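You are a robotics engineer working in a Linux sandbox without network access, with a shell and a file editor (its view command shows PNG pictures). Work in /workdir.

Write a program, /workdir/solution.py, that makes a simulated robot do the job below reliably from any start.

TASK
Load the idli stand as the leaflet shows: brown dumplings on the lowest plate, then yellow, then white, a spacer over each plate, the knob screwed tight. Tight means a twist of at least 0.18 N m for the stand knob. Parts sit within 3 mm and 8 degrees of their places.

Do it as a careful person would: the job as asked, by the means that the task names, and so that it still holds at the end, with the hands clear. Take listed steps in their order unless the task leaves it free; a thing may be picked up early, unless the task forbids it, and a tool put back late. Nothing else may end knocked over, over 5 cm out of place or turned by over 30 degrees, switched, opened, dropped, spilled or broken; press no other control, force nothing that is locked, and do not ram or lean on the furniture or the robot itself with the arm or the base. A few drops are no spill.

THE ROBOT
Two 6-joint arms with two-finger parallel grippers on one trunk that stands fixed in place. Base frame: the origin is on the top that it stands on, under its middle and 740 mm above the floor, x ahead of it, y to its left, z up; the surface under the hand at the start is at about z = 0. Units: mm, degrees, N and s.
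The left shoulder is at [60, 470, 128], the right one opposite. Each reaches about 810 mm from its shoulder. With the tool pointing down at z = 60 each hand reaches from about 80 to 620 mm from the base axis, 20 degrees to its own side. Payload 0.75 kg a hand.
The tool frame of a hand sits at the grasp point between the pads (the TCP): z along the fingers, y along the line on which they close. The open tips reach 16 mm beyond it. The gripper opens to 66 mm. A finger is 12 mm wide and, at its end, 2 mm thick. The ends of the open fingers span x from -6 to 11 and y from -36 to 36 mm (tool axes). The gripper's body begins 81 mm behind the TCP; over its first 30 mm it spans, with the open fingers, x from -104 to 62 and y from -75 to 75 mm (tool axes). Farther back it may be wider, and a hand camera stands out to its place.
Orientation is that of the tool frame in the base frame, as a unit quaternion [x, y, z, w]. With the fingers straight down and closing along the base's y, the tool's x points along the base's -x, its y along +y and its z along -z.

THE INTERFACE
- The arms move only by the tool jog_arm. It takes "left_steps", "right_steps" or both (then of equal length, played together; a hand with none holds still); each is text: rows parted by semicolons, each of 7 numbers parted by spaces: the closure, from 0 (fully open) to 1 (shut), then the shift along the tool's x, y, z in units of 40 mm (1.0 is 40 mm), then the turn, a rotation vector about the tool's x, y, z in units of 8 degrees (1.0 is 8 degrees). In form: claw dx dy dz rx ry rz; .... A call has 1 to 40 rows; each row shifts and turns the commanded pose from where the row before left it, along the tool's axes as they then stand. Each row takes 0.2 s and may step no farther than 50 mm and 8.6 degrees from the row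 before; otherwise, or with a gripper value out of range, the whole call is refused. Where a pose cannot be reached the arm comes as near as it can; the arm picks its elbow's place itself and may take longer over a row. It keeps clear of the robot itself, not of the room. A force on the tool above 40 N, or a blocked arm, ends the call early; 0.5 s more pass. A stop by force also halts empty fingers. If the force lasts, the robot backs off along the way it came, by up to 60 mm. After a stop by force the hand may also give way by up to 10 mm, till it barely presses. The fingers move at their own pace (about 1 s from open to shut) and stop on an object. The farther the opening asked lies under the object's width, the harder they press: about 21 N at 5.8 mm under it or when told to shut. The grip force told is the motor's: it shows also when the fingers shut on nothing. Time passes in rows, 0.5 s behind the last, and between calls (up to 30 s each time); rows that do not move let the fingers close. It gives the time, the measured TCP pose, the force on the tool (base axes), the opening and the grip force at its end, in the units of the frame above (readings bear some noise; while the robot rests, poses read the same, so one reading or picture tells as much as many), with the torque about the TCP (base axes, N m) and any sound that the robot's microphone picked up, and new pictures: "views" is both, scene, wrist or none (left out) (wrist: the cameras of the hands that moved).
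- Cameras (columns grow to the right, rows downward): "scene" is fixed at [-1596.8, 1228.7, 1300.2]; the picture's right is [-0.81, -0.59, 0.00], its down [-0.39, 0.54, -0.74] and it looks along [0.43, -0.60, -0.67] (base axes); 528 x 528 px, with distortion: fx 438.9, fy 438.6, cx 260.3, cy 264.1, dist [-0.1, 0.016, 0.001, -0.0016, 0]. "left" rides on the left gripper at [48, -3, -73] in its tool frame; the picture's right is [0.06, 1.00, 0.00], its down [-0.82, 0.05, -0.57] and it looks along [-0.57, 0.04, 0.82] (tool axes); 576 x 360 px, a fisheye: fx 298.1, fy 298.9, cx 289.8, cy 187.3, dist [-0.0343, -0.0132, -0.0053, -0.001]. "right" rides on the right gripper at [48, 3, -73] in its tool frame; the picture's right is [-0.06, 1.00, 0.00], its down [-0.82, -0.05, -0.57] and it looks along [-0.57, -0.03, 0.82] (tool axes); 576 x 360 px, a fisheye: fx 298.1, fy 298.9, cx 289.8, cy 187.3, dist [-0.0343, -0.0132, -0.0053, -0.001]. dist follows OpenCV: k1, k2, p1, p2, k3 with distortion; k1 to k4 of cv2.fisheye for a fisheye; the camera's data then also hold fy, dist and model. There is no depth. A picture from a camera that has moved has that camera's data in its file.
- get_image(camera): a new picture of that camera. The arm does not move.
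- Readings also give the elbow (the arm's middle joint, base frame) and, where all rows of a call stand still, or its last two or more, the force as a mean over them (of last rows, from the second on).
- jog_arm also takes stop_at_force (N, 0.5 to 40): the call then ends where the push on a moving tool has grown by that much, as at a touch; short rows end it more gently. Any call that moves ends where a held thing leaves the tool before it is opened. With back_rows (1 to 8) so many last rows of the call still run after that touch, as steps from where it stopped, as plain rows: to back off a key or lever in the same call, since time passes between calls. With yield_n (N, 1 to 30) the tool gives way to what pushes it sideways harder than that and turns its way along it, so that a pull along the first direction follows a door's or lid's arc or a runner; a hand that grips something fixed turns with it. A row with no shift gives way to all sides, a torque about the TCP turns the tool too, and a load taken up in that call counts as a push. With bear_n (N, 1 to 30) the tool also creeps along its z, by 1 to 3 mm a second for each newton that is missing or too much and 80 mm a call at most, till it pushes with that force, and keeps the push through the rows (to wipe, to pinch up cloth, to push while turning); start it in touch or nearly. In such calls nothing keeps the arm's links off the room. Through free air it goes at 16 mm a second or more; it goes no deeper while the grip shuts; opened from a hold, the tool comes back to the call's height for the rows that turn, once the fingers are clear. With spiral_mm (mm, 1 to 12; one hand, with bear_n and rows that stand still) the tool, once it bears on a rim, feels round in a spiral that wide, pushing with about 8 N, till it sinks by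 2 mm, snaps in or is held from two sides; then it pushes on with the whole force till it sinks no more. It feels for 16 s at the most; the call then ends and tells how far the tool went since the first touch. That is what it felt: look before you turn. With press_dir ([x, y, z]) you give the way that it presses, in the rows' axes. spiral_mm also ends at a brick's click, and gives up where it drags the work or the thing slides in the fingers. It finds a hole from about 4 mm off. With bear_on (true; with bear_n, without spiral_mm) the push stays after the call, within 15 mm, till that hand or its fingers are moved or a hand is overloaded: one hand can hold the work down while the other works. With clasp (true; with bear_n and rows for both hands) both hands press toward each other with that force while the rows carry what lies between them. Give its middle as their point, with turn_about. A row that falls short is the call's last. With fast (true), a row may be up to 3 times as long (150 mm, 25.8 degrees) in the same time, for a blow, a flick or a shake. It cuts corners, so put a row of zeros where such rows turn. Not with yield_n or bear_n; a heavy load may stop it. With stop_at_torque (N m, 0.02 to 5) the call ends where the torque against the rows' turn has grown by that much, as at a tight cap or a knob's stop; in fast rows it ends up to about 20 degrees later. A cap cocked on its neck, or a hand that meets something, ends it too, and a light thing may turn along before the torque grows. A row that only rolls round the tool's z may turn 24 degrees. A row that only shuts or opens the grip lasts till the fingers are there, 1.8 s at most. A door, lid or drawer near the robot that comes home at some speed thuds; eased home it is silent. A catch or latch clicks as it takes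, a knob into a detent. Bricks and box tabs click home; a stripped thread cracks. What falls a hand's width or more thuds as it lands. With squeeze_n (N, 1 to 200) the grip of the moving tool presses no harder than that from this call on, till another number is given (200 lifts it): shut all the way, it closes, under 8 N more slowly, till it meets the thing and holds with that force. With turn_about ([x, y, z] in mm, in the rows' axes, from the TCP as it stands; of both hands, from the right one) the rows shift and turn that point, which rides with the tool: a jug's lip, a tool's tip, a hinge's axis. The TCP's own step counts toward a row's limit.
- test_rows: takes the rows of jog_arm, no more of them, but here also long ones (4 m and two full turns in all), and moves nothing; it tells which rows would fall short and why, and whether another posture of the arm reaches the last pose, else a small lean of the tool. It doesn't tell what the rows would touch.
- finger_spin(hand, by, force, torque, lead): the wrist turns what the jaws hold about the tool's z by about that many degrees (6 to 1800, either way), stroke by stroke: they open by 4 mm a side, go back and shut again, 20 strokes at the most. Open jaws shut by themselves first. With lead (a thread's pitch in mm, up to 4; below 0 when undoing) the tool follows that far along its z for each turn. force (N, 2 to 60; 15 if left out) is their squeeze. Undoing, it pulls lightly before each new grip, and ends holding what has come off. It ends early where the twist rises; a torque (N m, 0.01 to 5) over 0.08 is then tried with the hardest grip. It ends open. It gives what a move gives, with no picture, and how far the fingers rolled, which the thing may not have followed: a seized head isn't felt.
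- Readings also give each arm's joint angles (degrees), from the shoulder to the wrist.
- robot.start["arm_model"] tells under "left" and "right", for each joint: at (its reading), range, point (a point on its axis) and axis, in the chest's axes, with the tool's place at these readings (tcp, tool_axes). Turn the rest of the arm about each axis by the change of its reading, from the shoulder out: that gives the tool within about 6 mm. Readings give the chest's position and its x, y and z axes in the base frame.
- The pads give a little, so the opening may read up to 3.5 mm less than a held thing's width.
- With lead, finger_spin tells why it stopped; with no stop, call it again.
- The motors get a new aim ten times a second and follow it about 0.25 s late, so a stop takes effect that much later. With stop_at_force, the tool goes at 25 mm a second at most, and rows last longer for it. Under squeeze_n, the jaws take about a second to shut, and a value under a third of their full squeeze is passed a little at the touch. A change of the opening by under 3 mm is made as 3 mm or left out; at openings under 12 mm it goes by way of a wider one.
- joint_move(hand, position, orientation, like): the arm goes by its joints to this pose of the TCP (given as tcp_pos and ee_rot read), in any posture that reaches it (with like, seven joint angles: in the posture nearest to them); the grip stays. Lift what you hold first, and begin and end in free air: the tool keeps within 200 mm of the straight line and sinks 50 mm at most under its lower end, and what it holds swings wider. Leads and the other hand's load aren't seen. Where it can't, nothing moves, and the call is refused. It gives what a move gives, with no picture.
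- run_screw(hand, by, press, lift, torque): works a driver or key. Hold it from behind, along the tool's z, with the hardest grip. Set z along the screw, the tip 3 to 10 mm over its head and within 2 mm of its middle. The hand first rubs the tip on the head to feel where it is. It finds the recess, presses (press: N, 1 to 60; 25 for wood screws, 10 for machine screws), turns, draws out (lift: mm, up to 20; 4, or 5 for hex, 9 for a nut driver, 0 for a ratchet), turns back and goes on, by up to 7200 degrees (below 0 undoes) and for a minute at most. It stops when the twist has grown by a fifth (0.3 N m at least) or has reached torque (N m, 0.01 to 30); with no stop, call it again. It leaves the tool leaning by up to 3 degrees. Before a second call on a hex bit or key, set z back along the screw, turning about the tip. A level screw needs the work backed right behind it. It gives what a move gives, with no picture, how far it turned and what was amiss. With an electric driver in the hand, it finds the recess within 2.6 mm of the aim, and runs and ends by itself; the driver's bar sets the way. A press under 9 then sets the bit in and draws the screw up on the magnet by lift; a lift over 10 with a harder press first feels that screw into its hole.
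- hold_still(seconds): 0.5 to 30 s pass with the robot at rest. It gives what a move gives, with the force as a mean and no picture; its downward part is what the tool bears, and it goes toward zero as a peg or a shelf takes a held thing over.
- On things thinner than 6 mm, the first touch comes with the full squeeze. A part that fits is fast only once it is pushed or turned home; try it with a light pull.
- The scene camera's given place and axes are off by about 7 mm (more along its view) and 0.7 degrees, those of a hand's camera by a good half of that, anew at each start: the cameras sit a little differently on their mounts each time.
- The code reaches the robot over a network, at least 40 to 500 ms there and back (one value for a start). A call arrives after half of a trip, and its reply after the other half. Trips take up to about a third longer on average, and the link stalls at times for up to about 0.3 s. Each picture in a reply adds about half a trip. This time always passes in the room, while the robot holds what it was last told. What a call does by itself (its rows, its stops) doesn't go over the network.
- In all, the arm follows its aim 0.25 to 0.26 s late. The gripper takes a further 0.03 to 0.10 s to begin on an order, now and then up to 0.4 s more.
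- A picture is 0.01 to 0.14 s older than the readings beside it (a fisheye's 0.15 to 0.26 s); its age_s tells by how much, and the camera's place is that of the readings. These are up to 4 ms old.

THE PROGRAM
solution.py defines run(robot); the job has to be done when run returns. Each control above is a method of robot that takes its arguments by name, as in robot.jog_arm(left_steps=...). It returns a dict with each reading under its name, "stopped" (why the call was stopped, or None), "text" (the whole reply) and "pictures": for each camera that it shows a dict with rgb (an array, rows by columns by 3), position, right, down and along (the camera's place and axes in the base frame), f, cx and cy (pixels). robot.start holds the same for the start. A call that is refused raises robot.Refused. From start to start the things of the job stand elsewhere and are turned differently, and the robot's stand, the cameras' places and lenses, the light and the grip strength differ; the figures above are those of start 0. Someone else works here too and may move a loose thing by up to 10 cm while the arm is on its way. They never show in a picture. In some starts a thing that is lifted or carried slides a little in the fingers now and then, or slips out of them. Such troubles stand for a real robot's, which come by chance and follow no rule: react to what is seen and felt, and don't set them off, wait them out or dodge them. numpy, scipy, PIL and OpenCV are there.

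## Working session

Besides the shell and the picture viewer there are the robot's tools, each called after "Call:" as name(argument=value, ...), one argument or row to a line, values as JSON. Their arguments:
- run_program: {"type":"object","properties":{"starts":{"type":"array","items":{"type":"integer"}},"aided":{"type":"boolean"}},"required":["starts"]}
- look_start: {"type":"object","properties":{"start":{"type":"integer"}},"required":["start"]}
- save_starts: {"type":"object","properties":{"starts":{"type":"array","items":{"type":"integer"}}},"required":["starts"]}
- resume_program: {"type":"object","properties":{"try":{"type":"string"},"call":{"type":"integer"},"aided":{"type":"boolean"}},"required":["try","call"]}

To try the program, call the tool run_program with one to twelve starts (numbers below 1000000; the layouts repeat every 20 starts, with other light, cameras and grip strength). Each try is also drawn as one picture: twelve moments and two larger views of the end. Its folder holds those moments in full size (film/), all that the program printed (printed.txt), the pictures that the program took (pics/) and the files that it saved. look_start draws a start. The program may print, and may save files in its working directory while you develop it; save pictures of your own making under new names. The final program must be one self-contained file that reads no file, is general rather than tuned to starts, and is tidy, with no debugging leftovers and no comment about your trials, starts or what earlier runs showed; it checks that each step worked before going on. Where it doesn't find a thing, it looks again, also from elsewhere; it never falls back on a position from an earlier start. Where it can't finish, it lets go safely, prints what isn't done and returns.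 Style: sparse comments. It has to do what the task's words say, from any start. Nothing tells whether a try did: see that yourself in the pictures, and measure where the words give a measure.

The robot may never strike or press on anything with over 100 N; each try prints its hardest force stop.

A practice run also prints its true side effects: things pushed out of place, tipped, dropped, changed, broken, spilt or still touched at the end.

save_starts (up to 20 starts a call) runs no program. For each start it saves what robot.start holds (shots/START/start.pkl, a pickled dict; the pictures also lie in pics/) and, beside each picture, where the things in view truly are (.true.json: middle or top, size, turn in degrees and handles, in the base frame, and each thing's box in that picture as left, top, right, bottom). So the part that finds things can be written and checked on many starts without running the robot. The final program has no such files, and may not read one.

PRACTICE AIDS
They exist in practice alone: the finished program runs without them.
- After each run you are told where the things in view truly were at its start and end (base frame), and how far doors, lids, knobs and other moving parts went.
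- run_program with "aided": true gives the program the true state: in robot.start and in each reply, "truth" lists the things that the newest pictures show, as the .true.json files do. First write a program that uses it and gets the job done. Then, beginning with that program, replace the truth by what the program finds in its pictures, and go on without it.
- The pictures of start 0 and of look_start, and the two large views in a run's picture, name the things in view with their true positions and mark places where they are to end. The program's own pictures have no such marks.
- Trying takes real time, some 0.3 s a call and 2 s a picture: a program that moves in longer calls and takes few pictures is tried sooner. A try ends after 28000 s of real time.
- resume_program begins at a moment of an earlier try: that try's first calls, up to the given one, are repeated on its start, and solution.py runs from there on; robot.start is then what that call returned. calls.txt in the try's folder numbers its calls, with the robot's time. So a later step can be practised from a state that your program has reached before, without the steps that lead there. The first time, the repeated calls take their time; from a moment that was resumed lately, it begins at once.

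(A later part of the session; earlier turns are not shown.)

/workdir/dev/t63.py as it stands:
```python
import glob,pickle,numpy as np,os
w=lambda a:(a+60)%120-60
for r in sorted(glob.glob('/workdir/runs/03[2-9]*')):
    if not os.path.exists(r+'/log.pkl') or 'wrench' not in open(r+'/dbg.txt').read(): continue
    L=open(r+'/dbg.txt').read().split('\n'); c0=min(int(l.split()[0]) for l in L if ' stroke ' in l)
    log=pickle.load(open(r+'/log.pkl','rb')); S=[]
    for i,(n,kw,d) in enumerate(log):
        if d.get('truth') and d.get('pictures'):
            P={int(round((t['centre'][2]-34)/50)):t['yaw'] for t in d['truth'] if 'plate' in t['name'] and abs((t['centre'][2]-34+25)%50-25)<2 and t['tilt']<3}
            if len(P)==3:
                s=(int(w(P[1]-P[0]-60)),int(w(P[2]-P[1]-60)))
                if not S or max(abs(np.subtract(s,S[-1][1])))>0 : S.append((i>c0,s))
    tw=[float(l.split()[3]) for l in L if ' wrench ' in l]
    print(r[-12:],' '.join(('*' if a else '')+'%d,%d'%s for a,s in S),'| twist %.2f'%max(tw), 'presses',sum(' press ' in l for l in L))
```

```bash
cd /workdir/dev; python3 t63.py | grep 041; f=../runs/041_start226/dbg.txt; grep -E "leave plate|SETBACK" $f | head -8 | cut -c1-150; n=$(grep -n "not in its well" $f | head -1 | cut -d: -f1); sed -n "$((n-62)),$((n+6))p" $f | grep -v " stroke \| settled \| route \|knob grip" | cut -c1-140
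```

```text
106  161.3 leave plate [-0.36 -2.62  0.86] miss [-0.35 -2.47  3.84] T(0.9 -0.0 1.1 y-0 t0)
202  303.5 SETBACK the knob beside it is new there 
284  425.7 leave plate [ 0.64 -0.51  0.34] miss [ 0.6  -0.37  3.42] T(0.3 -0.2 0.7 y-0 t0)
466  678.7 leave plate [-0.8   0.26 -0.41] miss [-0.72  0.2   3.35] T(1.0 -0.6 0.4 y1 t0)
840 1250.9 SETBACK the dumpling is not in its well 
915 1369.1 SETBACK a dumpling is not to be found 
971 1462.2 SETBACK a dumpling is not to be found 
1032 1563.5 SETBACK a dumpling is not to be found 
778 1159.1 sight right plate [-0.22  0.04  0.  ] 0.64 1.00 82.99 10 0.73 T(0.0 -0.0 0.0 y0 t0)
782 1164.5 on rod knob [-2.19 -0.67  4.48] 0.84 1.00 2.97 [ 0.    0.02 -0.12] T(2.2 0.6 -5.0 t0)
787 1169.8 friction 0.05
798 1188.1 press [ 3.24 -7.12 28.95] [-0.1, -0.7, 18.5]
799 1188.9 wrench 0.18 29.90 47.40 [ 0.01 -0.1  -0.07]
800 1189.8 wrench 0.17 29.90 55.33 [ 0.01 -0.2  -0.07]
801 1190.6 wrench 0.21 29.90 63.14 [-0.09 -0.2  -0.17]
802 1191.4 wrench 0.21 29.90 71.19 [-0.09 -0.2  -0.16]
803 1192.4 wrench 0.26 29.90 79.37 [-0.09 -0.3  -0.17]
804 1193.2 wrench 0.20 29.90 87.29 [-0.19 -0.3  -0.18]
805 1194.0 wrench 0.27 29.90 95.12 [-0.19 -0.3  -0.27]
806 1194.9 wrench 0.31 29.90 103.07 [-0.29 -0.3  -0.27]
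807 1195.8 wrench 0.34 29.90 110.94 [-0.29 -0.3  -0.29]
808 1196.8 wrench 0.35 29.90 118.94 [-0.39 -0.3  -0.28]
809 1197.7 wrench 0.37 29.90 127.15 [-0.48 -0.6  -0.57]
814 1205.8 SNAP 814 17
820 1216.9 sight right plate [-0.99 -0.54  0.  ] 0.67 1.00 81.51 11 0.46 T(0.0 0.4 0.0 y1 t0)
822 1218.4 sight left plate [-0.62  1.    0.  ] 0.61 1.00 81.66 10 -0.85 T(0.6 -0.6 0.0 y0 t0)
822 1218.4 inspect [0.29 5.59 0.  ] 0.36 1.00 white off -2.0 -2.4 z 141 tilt 0
822 1218.4 inspect [0.57 2.22 0.  ] 0.66 1.00 white off 1.3 1.8 z 141 tilt 0
822 1218.4 inspect [0.46 1.29 0.  ] 0.86 1.00 white off -0.3 0.6 z 141 tilt 0
822 1218.4 choose right dumpling 14.43 14.43 25.00 25.00 0
826 1224.2 sight right plate [0.47 0.02 0.  ] 0.43 0.66 82.12 8 1.22 T(-0.4 0.5 0.0 y-0 t0)
826 1224.2 poor [-1.09 -1.77  0.  ] 0.54 T(-1.1 -0.1 -0.4 t0)
840 1250.9 refind dumpling [-2.45 -1.11  0.  ] 0.43 1.00 T(0.2 -0.8 -0.4 t0)
840 1250.9 SETBACK the dumpling is not in its well 
843 1255.4 SNAP 843 16
853 1270.0 small 0.50
853 1270.0 examine dumpling [317.3  -16.77 122.65] 3
```

```bash
cd /workdir; wc -l src/*.py; ls; ls dev | head -100; cat dev/mk.sh; cat dev/ed.py; cat dev/clean.py
```

```text
  105 src/a_head.py
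  133 src/b_arm.py
  125 src/c_view.py
  353 src/d_find.py
  100 src/e_cal.py
  107 src/f_plan.py
  101 src/g_hold.py
  343 src/h_scene.py
  190 src/i_hand.py
  413 src/j_job.py
 1970 total
__pycache__
dev
pics
runs
shots
solution.py
src
src_ctx4
start0
tmp
base.py
cal1.pkl
cal1.py
cal2.pkl
cal2.py
cal3.py
cals007.pkl
chk.py
clean.py
e.py
e1.py
e2.py
e3.py
e4.py
e5.py
e6.py
e_.py
ed.py
ev.sh
fr1.py
holes.py
kin.py
lib.py
lint.py
mk.sh
mont.py
rec.py
res.sh
show.sh
t1.py
t10.py
t11.py
t12.py
t13.py
t14.py
t15.py
t16.py
t17.py
t18.py
t19.py
t2.py
t20.py
t21.py
t22.py
t23.py
t24.py
t25.py
t26.py
t27.py
t28.py
t29.py
t3.py
t30.py
t31.py
t32.py
t33.py
t34.py
t35.py
t36.py
t37.py
t38.py
t39.py
t4.py
t40.py
t41.py
t42.py
t43.py
t44.py
t45.py
t46.py
t47.py
t48.py
t49.py
t5.py
t50.py
t51.py
t52.py
t53.py
t54.py
t55.py
t56.py
t57.py
t58.py
t59.py
t6.pkl
t6.py
t60.py
t61.py
t62.py
t63.py
t64.py
t65.py
t7.py
t8.py
t9.py
x1.py
x2.py
x3.py
x4.py
x5.py
#!/bin/bash
cd /workdir; cat src/*.py dev/rec.py dev/$1.py > solution.py; python3 -m py_compile solution.py && echo built $1
def sub(f,*pairs):
    f='/workdir/src/'+f if '/' not in f else f
    s=open(f).read()
    for a,b in zip(pairs[::2],pairs[1::2]):
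        assert s.count(a)==1,(f,s.count(a),a)
        s=s.replace(a,b)
    open(f,'w').write(s)
import glob,re,ast,sys
src=''.join(open(f).read() for f in sorted(glob.glob('/workdir/src/*.py')))
out=[l for l in src.split('\n') if not re.match(r'\s*(dbg|snap|gauge)\(',l) and not l.endswith('# dev')]
s='\n'.join(out); ast.parse(s)
assert not re.search(r'\b(dbg|tr|seated|gauge|snap|_tb)\b',s)
open(sys.argv[1] if len(sys.argv)>1 else '/workdir/solution.py','w').write(s); print(len(out),'lines; longest',max(map(len,out)))
```

```bash
cd /workdir; cat src/j_job.py
```

```text
# ---------------------------------------------------------------- the job

ORDER = [name for colour in ("brown", "yellow", "white") for name in ("plate", colour, colour, colour, "spacer")] + ["knob"]
FIRST_SEAT, STOREY, KNOB_SEAT = 20.0, 50.0, 170.0
NEAR_ENOUGH = 485.0
KNOB_GRIP = 189.0
# Twists on the knob (N m): the free stand turns along, the knob is tight with a margin, and the most that is applied.
SNUG, TIGHT, AMPLE = 0.13, 0.29, 0.35
# The bearing from the rod at which the left hand can press on the top plate.
LAND = 80.0
PROBES = [(0, 0), (0, 0)] + [p[:2] for p in circle(2.2, 0, 4)] + [p[:2] for p in circle(3.5, 0, 6, 30)]
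PATIENCE = 18


class Job(Hands):
    def __init__(self, robot):
        super().__init__(robot)
        self.yaw, self.drag, self.tightness, self.done = 0.0, 0.0, 0.0, False

    def remaining(self):
        """The parts that have yet to go on, in their order."""
        names = [self.name(thing) for thing in self.stack]
        return [name for k, name in enumerate(ORDER) if ORDER[:k].count(name) >= names.count(name)]

    def seat(self, kind):
        """The height at which the next part of this kind comes to rest on the rod."""
        plates = sum(thing.kind == "plate" for thing in self.stack)
        return {"plate": FIRST_SEAT + STOREY * plates, "spacer": self.top.p[2] + HUB_TOP, "knob": KNOB_SEAT + 7}[kind]

    def bring_stand(self):
        """Set the stand nearer to the right arm if that can't reach all over it."""
        arm, stand = self.right, self.stack[0]
        self.locate(arm)
        if norm((stand.p - SHOULDER["right"])[:2]) < NEAR_ENOUGH and stand.p[0] > 275:
            return
        grid = np.stack(np.meshgrid(np.arange(100, 500, 4.0), np.arange(-260, 200, 4.0), [0.0]), -1)[:, :, 0]
        free = 4 * ndimage.distance_transform_edt(self.bare(grid))
        far = norm((grid - SHOULDER["right"])[..., :2], axis=-1)
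        x = grid[..., 0]
        excess = np.maximum([far - NEAR_ENOUGH + 15, far - NEAR_ENOUGH - 12, 290 - x, 255 - x, 80 - free, 68 - free], 0)
        cost = np.where(free < 61, np.inf, norm(grid - stand.p, axis=-1) + np.tensordot([8, 20, 4, 20, 1, 14], excess, 1))
        place = grid[best(-cost)]
        dbg('place', stand.p, place, far[best(-cost)], free[best(-cost)])
        if np.isfinite(cost.min()) and norm(place - stand.p) > 10:
            self.set_stand(place, self.fetch(arm, stand, Thing("stand", place), 20, lift=28))
            self.locate(arm)

    def best_yaw(self):
        """The first plate's yaw at which the right hand gets best into the wells of the two low plates."""
        angles = np.arange(0, 360, 15)
        wells = [self.axis(FIRST_SEAT + STOREY * k + 2) + 41 * level(angle + 60 * (1 - k)) for k in (0, 1) for angle in angles]
        worst = np.reshape([self.merits(self.right, Thing("dumpling", well), [], 35).max() for well in wells], (6, -1)).min(0)
        dbg('yaws', worst)
        return angles[(worst - np.abs(wrap(angles[:8], 120)) / 100).argmax()]

    # The rod

    def probe(self, arm, tip):
        """Lower the held part gently from over the rod's tip; tells whether the rod went in."""
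        arm.go(tip, 50)
        arm.settle(0.7, 1.5)
        tip = arm.stance()
        for depth in (14, 19, 24):
            arm.go(tip - depth * RAISE, 30, free=False)
            dbg('probe', depth, arm.miss(), arm.hold.thing().p[2], tr(arm.hold.thing()), tr(self.stack[0]))
            if arm.hold.thing().p[2] < ROD_TOP - 5:
                return True
            if arm.miss()[2] > 10:
                break
        arm.go(tip + 10 * RAISE, 50)
        return False

    def find_rod(self, arm, over):
        """Bring the held part on to the rod's tip. over(z) is the stance that holds it on the axis at that height."""
        self.travel(arm, over(ROD_TOP + 16))
        for offset in PROBES:
            arm.hold.measure()
            moved = self.watch(self.other(arm))
            if moved > 25:
                raise Trouble("the stand has been moved")
            if moved > 10 or abs(over(0)[3] - arm.stance()[3]) > 4:
                self.travel(arm, over(ROD_TOP + 16))
            if self.probe(arm, over(ROD_TOP + 5) + [*offset, 0, 0, 0]):
                return
        raise Trouble("the %s doesn't go on the rod" % arm.hold.kind)

    def thread(self, arm, thing, seat):
        """Take a plate or a spacer and slide it down the rod."""
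        heading = self.fetch(arm, thing, Thing(thing.kind, self.axis(seat), turn(2, np.radians(self.yaw))), ROD_TOP + 16 - seat)
        hold = arm.hold

        def over(z):
            twist = wrap(self.yaw - hold.thing().yaw + arm.stance()[3] - heading, 120) if thing.kind == "plate" else 0
            return hold.stance(self.axis(z), heading + twist)

        if not self.threaded(hold):
            self.find_rod(arm, over)
        for z in (max(ROD_TOP - 45, seat), seat):
            arm.go(over(z), 80, free=False)
            dbg('down', arm.miss())
            if arm.miss()[2] > 16:
                raise Trouble("the %s sticks on the rod" % thing.kind)
            if thing.kind == "plate":
                hold.measure()
        for _ in range(2):
            gap, twist = hold.thing().p[2] - seat, over(0)[3] - arm.stance()[3]
            if gap > 2 or abs(twist) > 2:
                arm.go(over(seat - min(arm.miss()[2], 10)), 40, free=False)
        self.leave(arm, self.stack, self.axis(seat))

    def on_rod(self, views, thing):
        """A plate, spacer or knob as these views show it near its supposed place on the rod, or None."""
        if thing.kind == "plate":
            fits = (fit_holes(view, thing) for view in views)
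            return next((fit for fit in fits if fit and fit.score > 6 and abs(fit.p[2] - thing.p[2]) < 8), None)
        starts = [Thing(thing.kind, thing.p, turn(2, np.radians(yaw))) for yaw in (0, 15, 30)]
        found = max((fit_outline(views, start, [0.8, 0.8, 1.5, 0, 0, 6]) for start in starts), key=lambda fit: fit.score)
        # Glare may brighten it, so only its hue counts.
        shade = np.mean([tint(view, patch(view, found.middle, 7)) for view in views], 0) * [0, 1, 1]
        dbg('on rod', thing.kind, found.p - thing.p, found.score, found.seen, found.yaw, shade, tr(found))
        return found if found.score > 0.5 and coloured_like(thing.kind, shade) else None

    def retrieve(self, name):
        """Find a missing thing; one that was lost over the rod may have slid down it."""
        kind = "dumpling" if name in SHADES else name
        if kind != "dumpling" and self.remaining()[:1] == [kind] and kind in self.hints and self.off_axis(self.hints[kind]) < 30:
            thing = Thing(kind, self.axis(self.seat(kind)))
            views = self.look_round(thing)
            found = views and self.on_rod(views, thing)
            if found:
                self.stack.append(Thing(kind, thing.p, found.R))
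                return
        self.search(kind)

    # Plates, dumplings and spacers

    def add_plate(self, plate):
        if len(self.stack) == 1:
            self.bring_stand()
            self.stand_by(self.left)
            self.yaw = self.best_yaw()
        self.inspect(self.left)
        if len(self.stack) > 1:
            self.yaw = self.top.yaw + 60
        self.thread(self.left, plate, self.seat("plate"))

    def check_plate(self):
        """Make sure that the newest plate is down on its seat, and turn it if it isn't staggered as it should be."""
        plate = self.top
        holes = fit_holes(self.prepare(self.right), plate)
        if holes and holes.score > 8 and holes.p[2] > plate.p[2] + 6:
            raise Trouble("the plate is not down on its seat")
        if abs(wrap(plate.yaw - self.yaw, 120)) > 3 and plate.troubles < 5:
            plate.troubles += 1
            self.prepare(self.left)
            self.thread(self.left, plate, plate.p[2])
            self.check_plate()

    def lay(self, dumpling, heading):
        arm, place = self.right, self.top.at(WELLS[dumpling.well])
        arm.go(arm.hold.stance(place + 2 * UP, heading), 45)
        arm.settle(0.7, 2.0)
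        self.leave(arm, self.stack, place)

    def centre(self, dumpling, tolerance):
        """Look at a dumpling from just over its well, and set it anew till it sits in the middle."""
        arm = self.right
        for attempt in range(6):
            view = arm.look()
            self.note_top(view)
            found = self.refind(view, dumpling)
            if not found:
                self.doubt(dumpling, "is not in its well")
            dbg('RESULT', self.name(dumpling), found.p - dumpling.p, seated(found, self.top))
            if norm(found.p - dumpling.p) < min(tolerance + 0.2 * attempt, 2.4):
                return
            if attempt < 5:
                heading, pitch = arm.stance()[3:]
                dumpling.p = found.p + UP
                self.grasp(arm, dumpling, grasp_at(dumpling, heading, pitch))
                arm.go(arm.stance() + 14 * RAISE, 45)
                self.lay(dumpling, heading)
        self.doubt(dumpling, "doesn't sit in the middle of its well")

    def inspect(self, arm, closely=False):
        """Locate the stand for a hand, and see to each dumpling on the top plate that seems to have shifted."""
        view, unsure = self.prepare(arm), []
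        for dumpling in self.filling:
            found = fit_outline(view, dumpling, [2, 2, 0, 0, 0, 0])
            dbg('inspect', found.p - dumpling.p, found.score, found.seen, seated(found, self.top))
            if dumpling.troubles < 6 and (closely or found.seen > 0.7 and (found.score < 0.45 or norm(found.p - dumpling.p) > 2.2)):
                unsure.append(dumpling)
        if unsure and arm is self.left:
            self.prepare(self.right)
        for dumpling in unsure:
            dumpling.troubles += 1
            _, heading, pitch = self.choose(self.right, dumpling, dumpling, 35)
            self.travel(self.right, ahead(grasp_at(dumpling, heading, pitch), -65), GRIP["dumpling"].loose)
            self.centre(dumpling, 2.0)
        if unsure:
            self.prepare(arm)

    def add_dumpling(self, dumpling):
        arm, plate = self.right, self.top
        if not self.filling:
            self.check_plate()
        empty = set(range(3)) - {thing.well for thing in self.filling}
        dumpling.well = max(empty, key=lambda k: norm(plate.at(WELLS[k]) - SHOULDER["right"]))
        well = WELLS[dumpling.well]
        heading = self.fetch(arm, dumpling, Thing("dumpling", plate.at(well)), 35)
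        self.travel(arm, arm.hold.stance(plate.at(well) + 32 * UP, heading))
        before = plate.at(well)
        if not self.note_top(arm.hold.measure()):
            self.watch(self.left)
        if norm(plate.at(well) - before) > 12:
            raise Trouble("the stand has been moved")
        self.lay(dumpling, heading)
        self.centre(dumpling, 1.25)

    def add_spacer(self, spacer):
        self.inspect(self.right)
        self.thread(self.right, spacer, self.seat("spacer"))
        if not self.on_rod([self.right.look()], spacer):
            self.forget(spacer)
            raise Trouble("the spacer is not on its seat")

    # The knob

    def add_knob(self, knob):
        arm = self.right
        self.inspect(arm)
        heading = self.fetch(arm, knob, Thing("knob", self.axis(KNOB_SEAT)), 30)
        self.find_rod(arm, lambda z: arm.hold.stance(self.axis(z), heading))
        arm.roll(135 - np.degrees(arm.goal[5]))
        self.leave(arm, self.stack, self.axis(self.seat("knob")))

    @property
    def knob(self):
        return next(thing for thing in self.stack if thing.kind == "knob")

    def shut_on_knob(self):
        """Grip the knob and bear down on it a little."""
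        arm = self.right
        arm.go(np.r_[self.axis(KNOB_GRIP), arm.stance()[3], 0], 70, free=False)
        arm.settle(0.8, 1.5)
        arm.grip(0)
        dbg('knob grip', arm.width, arm.miss(), arm.pose()[0])
        if arm.width < 12:
            self.forget(self.knob)
        if not GRIP["knob"].least < arm.width < GRIP["knob"].most:
            raise Trouble("the fingers missed the knob")
        arm.go(arm.stance() - 3 * RAISE, 30, free=False)

    def reach_knob(self, roll):
        """Grip the knob on the rod by two flats, with the wrist rolled about this far."""
        arm = self.right
        heading = bearing(self.axis(0) - SHOULDER["right"]) - roll
        self.travel(arm, np.r_[self.axis(KNOB_GRIP + 50), heading, 0], GRIP["knob"].loose)
        found = self.on_rod([arm.look()], self.knob)
        if not found:
            self.forget(self.knob)
            raise Trouble("the knob is not on the rod")
        heading += wrap(found.yaw + 22.5 - heading, 45)
        arm.go(np.r_[self.axis(KNOB_GRIP + 50), heading, 0], 150)
        self.drag = np.mean([arm.roll(angle) * np.sign(angle) for angle in (8, 8, -8, -8)])
        dbg('friction', self.drag)
        self.shut_on_knob()

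    def let_knob_go(self):
        self.right.grip(GRIP["knob"].loose)
        self.right.go(self.right.stance() + 50 * RAISE, 70)

    def run_down(self):
        """Turn the knob, stroke by stroke, till it bears on the spacer."""
        arm = self.right
        self.locate(arm)
        self.reach_knob(-130)
        for _ in range(13):
            for _ in range(3):
                twist = arm.roll(90) - self.drag
                dbg('stroke', twist, arm.miss())
                if twist > SNUG:
                    self.let_knob_go()
                    self.knob.p[2] = KNOB_SEAT
                    return
            arm.grip(GRIP["knob"].loose)
            arm.roll(-270)
            self.shut_on_knob()
        raise Trouble("the knob doesn't screw down")

    def wrench(self, angle):
        """Turn the gripped knob by small steps, till it is tight or starts to slip; gives the greatest twist."""
        arm, most = self.right, 0.0
        start, width = arm.pose()[0], arm.width
        for _ in range(int(angle / 8)):
            twist = arm.roll(8) - self.drag
            dbg('wrench', twist, arm.width, np.degrees(arm.q[5]), arm.pose()[0] - start)
            if norm(arm.pose()[0] - start) > 3.5 or abs(arm.width - width) > 1.5:
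                break
            most = max(most, twist)
            if most > AMPLE:
                break
        return most

    def steady_stand(self):
        """Press the left fingertips on the top plate, between two dumplings."""
        arm, land = self.left, LAND + wrap(self.top.yaw - LAND, 120)
        stance = np.r_[self.top.at(SHEET * UP) + 48 * level(land) - facing(land - 180, 68) @ [8, 0, 16], land - 180, 68]
        self.travel(arm, ahead(stance, -90) + 25 * RAISE, 0)
        arm.go(stance + 12 * RAISE, 60)
        arm.settle(1.5, 3.0)
        arm.go(stance - 30 * RAISE, 25, free=False)
        dbg('press', arm.miss(), arm.reply['left_ft_force'])
        if arm.miss()[2] < 18:
            raise Trouble("the left hand doesn't bear on the plate")

    def tighten(self):
        """Run the knob down, turn the stand by it till the left hand can steady the top plate, and twist the knob tight."""
        arm, twists = self.right, []
        self.travel(self.left, PARK["left"])
        self.run_down()
        for _ in range(7):
            self.locate(arm)
            spin = (self.top.yaw - LAND + 15) % 120 - 15
            if spin > 15:
                self.reach_knob(-spin / 2)
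                self.wrench(spin + 8)
            else:
                self.reach_knob(55)
                self.steady_stand()
                twists.append(self.wrench(166 - np.degrees(arm.goal[5])))
                arm.grip(GRIP["knob"].loose)
                self.left.go(self.left.stance() + 45 * RAISE, 40)
                self.left.go(ahead(self.left.stance(), -90), 90)
            self.let_knob_go()
            if twists and max(twists) > TIGHT - 0.01 * (len(twists) - 1):
                self.tightness = max(twists)
                return
        raise Trouble("the knob is not tight")

    def check_all(self):
        self.inspect(self.right, closely=True)
        view = self.look_at(self.right, self.axis(150), 0, 25, 220)
        found = view and self.note_top(view) and self.on_rod([view], self.knob)
        if found and found.p[2] > KNOB_SEAT + 5:
            self.tightness = 0.0
            raise Trouble("the knob is not down on its seat")
        self.done = True

    # The whole

    def add(self, name):
        """Put the next part on: of several, one that lies on something first, a fallen or troublesome one last."""
        thing = min((thing for thing in self.loose if self.name(thing) == name),
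                    key=lambda t: (t.floor < TRAY_FLOOR + 8, t.troubles // 2, t.lying, abs(t.p[1])))
        try:
            if thing.lying and thing.kind in SMALL:
                self.stand_up(thing)
            else:
                getattr(self, "add_" + thing.kind)(thing)
        except Trouble:
            thing.troubles += 1
            raise

    def step(self):
        doubtful = [thing for thing in self.loose if thing.doubtful]
        missing = [name for name in NEEDED if self.surplus(name) < 0]
        if not self.places:
            self.survey()
            gauge(self)
        elif doubtful:
            self.examine(doubtful[0])
        elif missing:
            self.retrieve(missing[0])
        elif self.remaining():
            self.add(self.remaining()[0])
        elif not self.tightness:
            self.tighten()
        else:
            self.check_all()

    def work(self):
        """Go on, step by step, till the job is done or many steps in a row have brought nothing."""
        most, idle, upset = 0, 0, False
        while not self.done and idle < PATIENCE:
            try:
                if upset:
                    self.recover()
                upset = False
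                snap(self)
                self.step()
            except Exception as trouble:
                print("Setback: %s" % trouble)
                dbg('SETBACK', trouble, '' if isinstance(trouble, Trouble) else _tb.format_exc())
                upset = True
            most, idle = max(most, len(self.stack)), 0 if len(self.stack) > most else idle + 1
        if upset:
            with suppress(Exception):
                self.recover()


def run(robot):
    job = Job(robot)
    try:
        job.work()
    finally:
        job.retire()
    if job.done:
        print("The stand is loaded, and its knob is tightened with %.2f N m." % job.tightness)
    else:
        print("Not done: %s." % ", ".join(job.remaining() + ["tightening the knob"] * (not job.tightness) + ["the last check"]))
```

```bash
cd /workdir; cat src/h_scene.py
```

```text
# ---------------------------------------------------------------- the bench

ROBOT = [(0, 0, 58, 100), (0, 0, 28, 900), *((x, y, 75, 190) for x, y, _ in SHOULDER.values())]
PARK = {"left": np.array([250.0, 330, 250, -35, 0]), "right": np.array([270.0, -330, 250, 35, 0])}
SEEN_BY = {"left": ("finger", "plate", "stand"), "right": ("finger", "plate", "stand", "dumpling", "spacer", "knob")}
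NEEDED = {"stand": 1, "plate": 3, "brown": 3, "yellow": 3, "white": 3, "spacer": 3, "knob": 1}
SHADES = {"brown": np.array([4.62, 0.25, -0.22]), "yellow": np.array([4.93, 0.21, -0.84]), "white": np.array([5.32, 0.03, -0.11])}
HEADINGS = np.arange(-220.0, 221.0, 5.0)


def best(values):
    return np.unravel_index(values.argmax(), values.shape)


class Bench:
    """What is known of the things on the bench, and the ways to look at them and to move among them."""

    def __init__(self, robot):
        self.robot = robot
        self.left, self.right = Arm(robot, "left"), Arm(robot, "right")
        self.loose, self.stack, self.views, self.places, self.dismissed, self.misses = [], [], [], [], [], []
        self.hints, self.leaflet, self.cast, self.bias = {}, 465.0, np.zeros(3), None
        self.dice = np.random.default_rng(2)

    def all(self, kind):
        return [thing for thing in self.loose if thing.kind == kind]

    def name(self, thing):
        """A dumpling's colour, or the kind of another thing."""
        if thing.kind != "dumpling":
            return thing.kind
        return min(SHADES, key=lambda name: norm((SHADES[name] + self.cast - thing.shade) * [0.25, 1, 0.6]))

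    def surplus(self, name):
        return sum(self.name(thing) == name for thing in self.loose + self.stack) - NEEDED[name]

    @property
    def top(self):
        """The highest plate on the stand, or the bare stand."""
        return [thing for thing in self.stack if thing.kind in ("stand", "plate")][-1]

    @property
    def filling(self):
        """The dumplings in the highest plate's wells."""
        return [thing for thing in self.stack[self.stack.index(self.top):] if thing.kind == "dumpling"]

    def axis(self, z):
        return np.r_[self.stack[0].p[:2], z]

    def off_axis(self, p):
        return norm(p - self.axis(p[2])) if self.stack else np.inf

    def other(self, arm):
        return self.left if arm is self.right else self.right

    def arm_for(self, kind):
        return self.left if kind == "plate" else self.right

    def forget(self, thing):
        self.hints[thing.kind] = thing.p.copy()
        for things in (self.loose, self.stack):
            if thing in things:
                things.remove(thing)

    def doubt(self, thing, reason):
        """Mark a thing for a close look and break off the step."""
        self.forget(thing)
        self.loose.append(thing)
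        thing.doubtful, thing.troubles = True, thing.troubles + 1
        raise Trouble("the %s %s" % (thing.kind, reason))

    # Moving

    def room(self, arm, without=()):
        posts = [post for thing in self.loose + self.stack if thing not in without for post in posts_of(thing)]
        if not self.stack and not self.all("stand") and not self.right.hold:
            posts.append((340, -30, 190, ROD_TOP))
        return Room(posts + ROBOT, self.leaflet, self.other(arm))

    def travel(self, arm, goal, opening=None):
        """Go to a stance by a free way; the fingers close before it, or open after it."""
        if opening is not None and arm.width > opening + 2:
            arm.grip(opening)
        room, hand = self.room(arm), hand_points(arm.width, arm.hold.load if arm.hold else None)
        route = room.route(arm, arm.stance(), np.array(goal, float), hand)
        if route is None:
            raise Trouble("there is no free way for the %s hand" % arm.side)
        dbg('route', arm.side, len(route), np.array(goal))
        for start, end in zip(route, route[1:]):
            gap = room.clearance(arm, arm.line(start, end), hand).min()
            arm.go(end, np.clip(7 * gap, 80, 150 if arm.hold else 200))
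        if opening is not None and arm.width < opening - 2:
            arm.grip(opening)

    def viewpoint(self, arm, target, heading, pitch, distance):
        """The free stance nearest to the wish from which the target shows in the open part of the picture."""
        changes = [0, -15, 15, -35, 35], [0, 6, -6, 12, 20, 30, 40], [0, 25, 50, 90, 140, -30, -70], [0, 7, 14, -7]
        grid = np.stack(np.meshgrid(*changes), -1).reshape(-1, 4)
        grid = grid[np.argsort(np.abs(grid) @ [1 / 15, 1 / 6, 1 / 25, 1 / 8])]
        heading += bearing(target - SHOULDER[arm.side])
        headings, pitches, distances, slants = (grid + [heading, pitch, distance, 21]).T
        offsets = distances[:, None] * turn(1, np.radians(-slants))[..., 2] + [48, 0, -73]
        stances = np.c_[target - np.einsum("nij,nj->ni", facing(headings, pitches), offsets), headings, pitches]
        room, hand = self.room(arm), hand_points(FULL_OPEN)
        for stance in stances[(joint_room(arm.joints(stances)) > 1.5) & (stances[:, 2] > target[2] + 75)]:
            if room.clearance(arm, arm.joints(stance), hand)[0] > 22:
                return stance
        raise Trouble("there is no place for the %s hand to look from" % arm.side)

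    def look_at(self, arm, target, heading, pitch, distance):
        """A view of the target, or None. The heading counts from the line between the shoulder and the target."""
        try:
            self.travel(arm, self.viewpoint(arm, np.array(target, float), heading, pitch, distance), FULL_OPEN)
        except Trouble:
            dbg('no view', arm.side, np.array(target), heading, pitch, distance)
            return None
        return arm.look()

    def merits(self, arm, thing, without, rise, pitches=None):
        """How well each pitch and heading suits a grip on a thing that is also to be raised. A grip that has failed counts less."""
        grip = GRIP[thing.kind]
        pitches = np.array(grip.pitches if pitches is None else pitches)
        grasps = grasp_at(thing, HEADINGS, pitches[:, None]).reshape(-1, 5)
        raised = grasps + rise * RAISE
        if rise > 60:
            grasps[:, 2] = np.maximum(grasps[:, 2], ROD_TOP - 100)
        q = arm.joints(np.array([grasps, ahead(grasps, -grip.approach), raised]))
        fit = (joint_room(q) > 0).all(0) & (np.abs(np.diff(q, axis=0)) < 1.3).all((0, 2))
        fit &= np.abs(grasps[:, 3] - np.degrees(q[0, :, 0])) < 175
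        room = self.room(arm, without)
        tall = room.posts[:, 3] > thing.floor + (15 if thing.kind in SMALL else 11)
        room.posts = room.posts[tall & (norm(room.posts[:, :2] - thing.p[:2], axis=1) < 360)]
        merit = np.full(len(grasps), -np.inf)
        if fit.any():
            gap = np.min([room.clearance(arm, angles[fit], hand_points(grip.wide - 6), floor=-10) for angles in q], 0)
            swing, _, bend, twist, wrist, roll = np.abs(np.moveaxis(np.degrees(q[:, fit]), -1, 0))
            strain = np.maximum([swing - 64, np.abs(bend - 82) - 54, 30 - wrist], 0).sum(0) / 5 + twist / 40 + roll / 90
            merit[fit] = np.where(gap > 6, np.minimum(gap, 16) - strain.max(0), -np.inf)
        for p, heading in self.misses:
            merit -= 8 * (norm(p - thing.middle) < 25) * np.cos(np.radians(grasps[:, 3] - heading))**2
        return merit.reshape(-1, len(HEADINGS)) - 0.2 * np.arange(len(pitches))[:, None]

    def choose(self, arm, thing, target, rise):
        """Headings for taking a thing and for setting it at the target, and the pitch for both."""
        take, put = (self.merits(arm, at, [thing] + self.stack[:int(self.off_axis(at.p) < 5)], height)
                     for at, height in ((thing, 45), (target, rise)))
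        total = take[:, :, None] + put[:, None, :]
        twist = HEADINGS - HEADINGS[:, None]
        if thing.kind in ("plate", "stand"):
            total[:, np.abs(wrap(twist + thing.yaw - target.yaw, 120 if thing.kind == "plate" else 720)) > 2.6] = -np.inf
        k, i, j = best(total - np.abs(twist) / 120)
        dbg('choose', arm.side, thing.kind, take[k, i], put[k, j], HEADINGS[i], HEADINGS[j], GRIP[thing.kind].pitches[k])
        if not np.isfinite(total[k, i, j]):
            raise Trouble("the %s hand has no good grip on the %s" % (arm.side, thing.kind))
        return HEADINGS[i], HEADINGS[j], GRIP[thing.kind].pitches[k]

    # Finding the loose things

    def survey(self):
        """Look over the bench from many places, which also tells the arms' errors."""
        calibration = Calibration([self.left, self.right])

        def study(arm, target, heading, pitch, distance):
            view = self.look_at(arm, target, heading, pitch, distance)
            if view:
                self.views.append(view)
                calibration.study(view, 27, SEEN_BY[arm.side])
                calibration.solve()
                self.loose = calibration.believed(1)

        for arm in (self.left, self.right):
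            arm.follow(np.linspace(arm.q, arm.joints(PARK[arm.side]), 30)[1:], 200)
            arm.learn(np.abs(arm.way) > 0.9, 0.6)
        study(self.left, (270, 310, 16), 27, -20, 320)
        study(self.left, (340, 180, 16), -4, -15, 320)
        study(self.left, (330, -20, 0), 0, 5, 320)
        plates = sorted((t.p for t in self.all("plate")), key=lambda p: p[1]) or [(320, 250, 4)]
        for k, heading, pitch in ((0, -15, 30), (0, -60, -20), (1, 25, 20), (2, 75, 0), (2, -40, -25)):
            study(self.left, plates[k % len(plates)], heading, pitch, 185)
        self.travel(self.left, PARK["left"])
        study(self.right, (290, -290, 20), -38, -20, 320)
        study(self.right, (400, -270, 20), -30, -15, 300)
        middle = np.median([t.p for t in self.all("dumpling")] or [(310, -275, 4)], 0)
        for shift, heading, pitch in (((110, -30, 0), -92, -5), ((20, 50, 0), -24, 0), ((100, 0, 0), 34, 15), ((90, -20, 0), 70, -20)):
            study(self.right, middle + shift, heading, pitch, 200)
        study(self.right, (280, 140, 0), 10, 20, 300)
        study(self.right, (330, -20, 0), 6, 5, 310)
        calibration.marks, calibration.sightings = [], []
        for view in self.views:
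            view.update()
            calibration.study(view, 8, SEEN_BY[view.arm.side])
        calibration.solve()
        self.loose = calibration.believed(2)
        self.stack = self.all("stand")
        self.loose = [t for t in self.loose if t.kind != "stand"]
        self.loose = [t for t in self.loose if t.kind != "dumpling" or all(norm(t.p - k.p) > 20 for k in self.all("knob"))]
        self.leaflet = np.median([t.p[0] for t in self.all("spacer")] or [420]) + 45
        self.cast = np.median([t.shade - SHADES[self.name(t)] for t in self.all("dumpling")] or [self.cast], 0)
        self.places = [Thing(t.kind, t.p) for t in self.loose]
        self.prune(self.views)

    def prune(self, views):
        """Where too many things of a sort are known, forget those whose places now show empty."""
        for thing in list(self.loose):
            if self.surplus(self.name(thing)) > 0:
                fits = [fit_outline(view, thing, [1.5, 1.5, 0, 0, 0, 0]) for view in views
                        if view.arm is self.arm_for(thing.kind) and norm(view.p - thing.p) < 330]
                scores = [fit.score for fit in fits if fit.seen > 0.8]
                dbg('prune', thing.kind, thing.p, np.array(scores))
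                if scores and scores[-1] < 0.4:
                    self.forget(thing)

    def strangers(self, view, kind):
        """What may be things of this kind that are not known yet, on the top plate or on the bench."""
        found = []
        plates = [thing for thing in self.stack if thing.kind == "plate"]
        if plates and kind in SMALL:
            found = [t for t in suspects(view, kind, self.top.p[2] + 5) if 15 < self.off_axis(t.p) < 76]
        for thing in suspects(view, kind, TRAY_FLOOR):
            ray = (thing.middle - view.p) / (thing.middle - view.p)[2]
            hidden = any(self.off_axis(view.p + ray * (plate.p[2] + SHEET - view.p[2])) < 76 for plate in plates)
            if not hidden and (thing.p[0] < self.leaflet or abs(thing.p[1]) > 330):
                found.append(thing)
        known = [t.middle for t in self.loose + self.stack + self.dismissed if (t.kind in SMALL) == (kind in SMALL)]
        return [t for t in found if all(norm(np.cross(p - view.p, unit(t.middle - view.p))) > 20 for p in known)]

    def look_round(self, thing, sides=((0, -8), (-55, 12), (55, 12))):
        arm, start = self.arm_for(thing.kind), self.dice.uniform(-15, 15)
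        views = [self.look_at(arm, thing.middle, start + heading, pitch, 190) for heading, pitch in sides]
        return [view for view in views if view]

    def examine(self, thing):
        """Look at a doubtful thing from several sides; note how it stands or lies, or forget it."""
        views = self.look_round(thing)
        found = len(views) > 1 and (plate_pose if thing.kind == "plate" else small_pose)(views, thing)
        if found and found.lying and thing.kind == "dumpling":
            views += self.look_round(found, ((115, 20), (-115, 20)))
            found = small_pose(views, found) or found
        dbg('examine', thing.kind, thing.p, len(views), *([found.p, found.floor, found.tilt, found.lean, found.score, found.shade, tr(found)] if found else []))
        others = [other for other in self.loose + self.stack if other is not thing]
        if not found or found.floor < -8 or any(norm(found.middle - other.middle) < 12 for other in others):
            self.forget(thing)
            self.dismissed.append(thing)
            return False
        thing.p, thing.R, thing.shade, thing.doubtful = found.p, found.R, found.shade, False
        self.prune(views)
        return True

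    def search(self, kind):
        """Look for a missing thing, first where it was last known and then farther round."""
        arm, self.dismissed = self.arm_for(kind), []
        usual = {"plate": (300, 250, 0), "stand": (340, -30, 0)}.get(kind, (330, -240, 0))
        hint = self.hints.get(kind, np.array(usual)) * [1, 1, 0]
        for k, spot in enumerate(hint + np.vstack([np.zeros((2, 3)), circle(110, 0, 6), circle(220, 0, 9)])):
            spot = np.r_[np.clip(spot[0], 140, self.leaflet), spot[1], self.top.p[2] if self.off_axis(spot) < 76 else 10]
            view = self.look_at(arm, spot, (-35, 40)[k % 2] + self.dice.uniform(-15, 15), -8, 270)
            for thing in self.strangers(view, kind)[:4] if view else []:
                if kind == "stand":
                    self.stack = [thing]
                    return
                self.loose.append(thing)
                thing.doubtful = True
                if self.examine(thing):
                    return
        raise Trouble("a %s is not to be found" % kind)

    def bare(self, points):
        """Whether most pictures show at these points the colour that the table has round the stand."""
        ring = np.vstack([values[seen, 1:] for values, seen in (view.sample(self.axis(0) + circle(72)) for view in self.views)])
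        samples = [view.sample(points) for view in self.views]
        votes = sum(seen * np.where(norm(values[..., 1:] - np.median(ring, 0), axis=-1) < 0.3, 1, -1) for values, seen in samples)
        return (votes > 0) | (norm(points - self.axis(0), axis=-1) < 66)

    # Keeping track of the stand

    def sight(self, view):
        """The top plate or the bare stand as a view shows it, or None."""
        top = self.top
        z, radius, part = (2, 60, OUTLINE["stand"][0]) if top.kind == "stand" else (SHEET, 76, circle(76, SHEET, 96))
        found = fit_outline(view, top, [2, 2, 0, 0, 0, 0], [part])
        if found.score < 0.7:
            for middle, _ in round_things(view, top.p[2] + z, radius, False, 0.25)[:4]:
                if norm((middle - top.p)[:2]) < 125 and abs(tint(view, middle + circle(0.75 * radius))[1]) < 0.25:
                    other = fit_outline(view, Thing(top.kind, middle - z * UP, top.R), [2, 2, 0, 0, 0, 0], [part])
                    found = other if other.score > found.score + 0.1 else found
        holes = top.kind == "plate" and fit_holes(view, found)
        if not holes and (found.score < 0.55 or found.seen < 0.3):
            dbg('no sight', view.arm.side, found.score, found.seen)
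            return None
        if top.kind == "plate":
            start = Thing("plate", [*(holes or found).p[:2], top.p[2]], turn(2, np.radians((holes or found).yaw)))
            found = fit_outline(view, start, [1, 1, 0, 1.2, 1.2, 1])
        dbg('sight', view.arm.side, top.kind, found.p - top.p, found.score, found.seen, found.yaw, holes and int(holes.score), holes and holes.p[2] - top.p[2], tr(found))
        return found

    def shift_stack(self, shift):
        for thing in self.stack:
            thing.p[:2] += shift[:2]

    def note_top(self, view):
        """Take the stand's place from a view, if that shows it."""
        found, top = self.sight(view), self.top
        if found:
            self.shift_stack(found.at(14 * UP) - self.axis(0))
            top.p, top.R = found.p, found.R
            for dumpling in self.filling:
                dumpling.p, dumpling.R = top.at(WELLS[dumpling.well]), top.R
        return bool(found)

    def locate(self, arm):
        """Look at the stand from close by and note where it is; gives the view."""
        for heading, pitch, distance in ((0, 0, 240), (-35, 0, 320), (35, -10, 340)):
            view = self.look_at(arm, self.top.p, heading, pitch, distance)
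            if view and self.note_top(view):
                return view
        if len(self.stack) == 1:
            self.forget(self.stack[0])
        raise Trouble("the stand is not to be seen")

    def stand_by(self, arm):
        """Put an idle hand out of the way, where it has the stand in view."""
        stance = self.viewpoint(arm, self.top.p, 0, 22, 480)
        if norm(stance - arm.stance()) > 25:
            self.travel(arm, stance, FULL_OPEN)

    def prepare(self, arm):
        """Locate the stand for the working hand, and note how differently the idle hand sees it; gives the close view."""
        self.stand_by(self.other(arm))
        view = self.locate(arm)
        seen = self.sight(self.other(arm).look())
        self.bias = seen.p - self.top.p if seen and norm(seen.p - self.top.p) < 15 else None
        return view

    def watch(self, arm):
        """Follow the stand with the idle hand's camera; gives how far it has moved."""
        found = self.bias is not None and self.sight(arm.look())
        shift = found.p - self.bias - self.top.p if found else np.zeros(3)
        if norm(shift) < 3:
            return 0.0
        self.shift_stack(shift)
        return norm(shift)
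```

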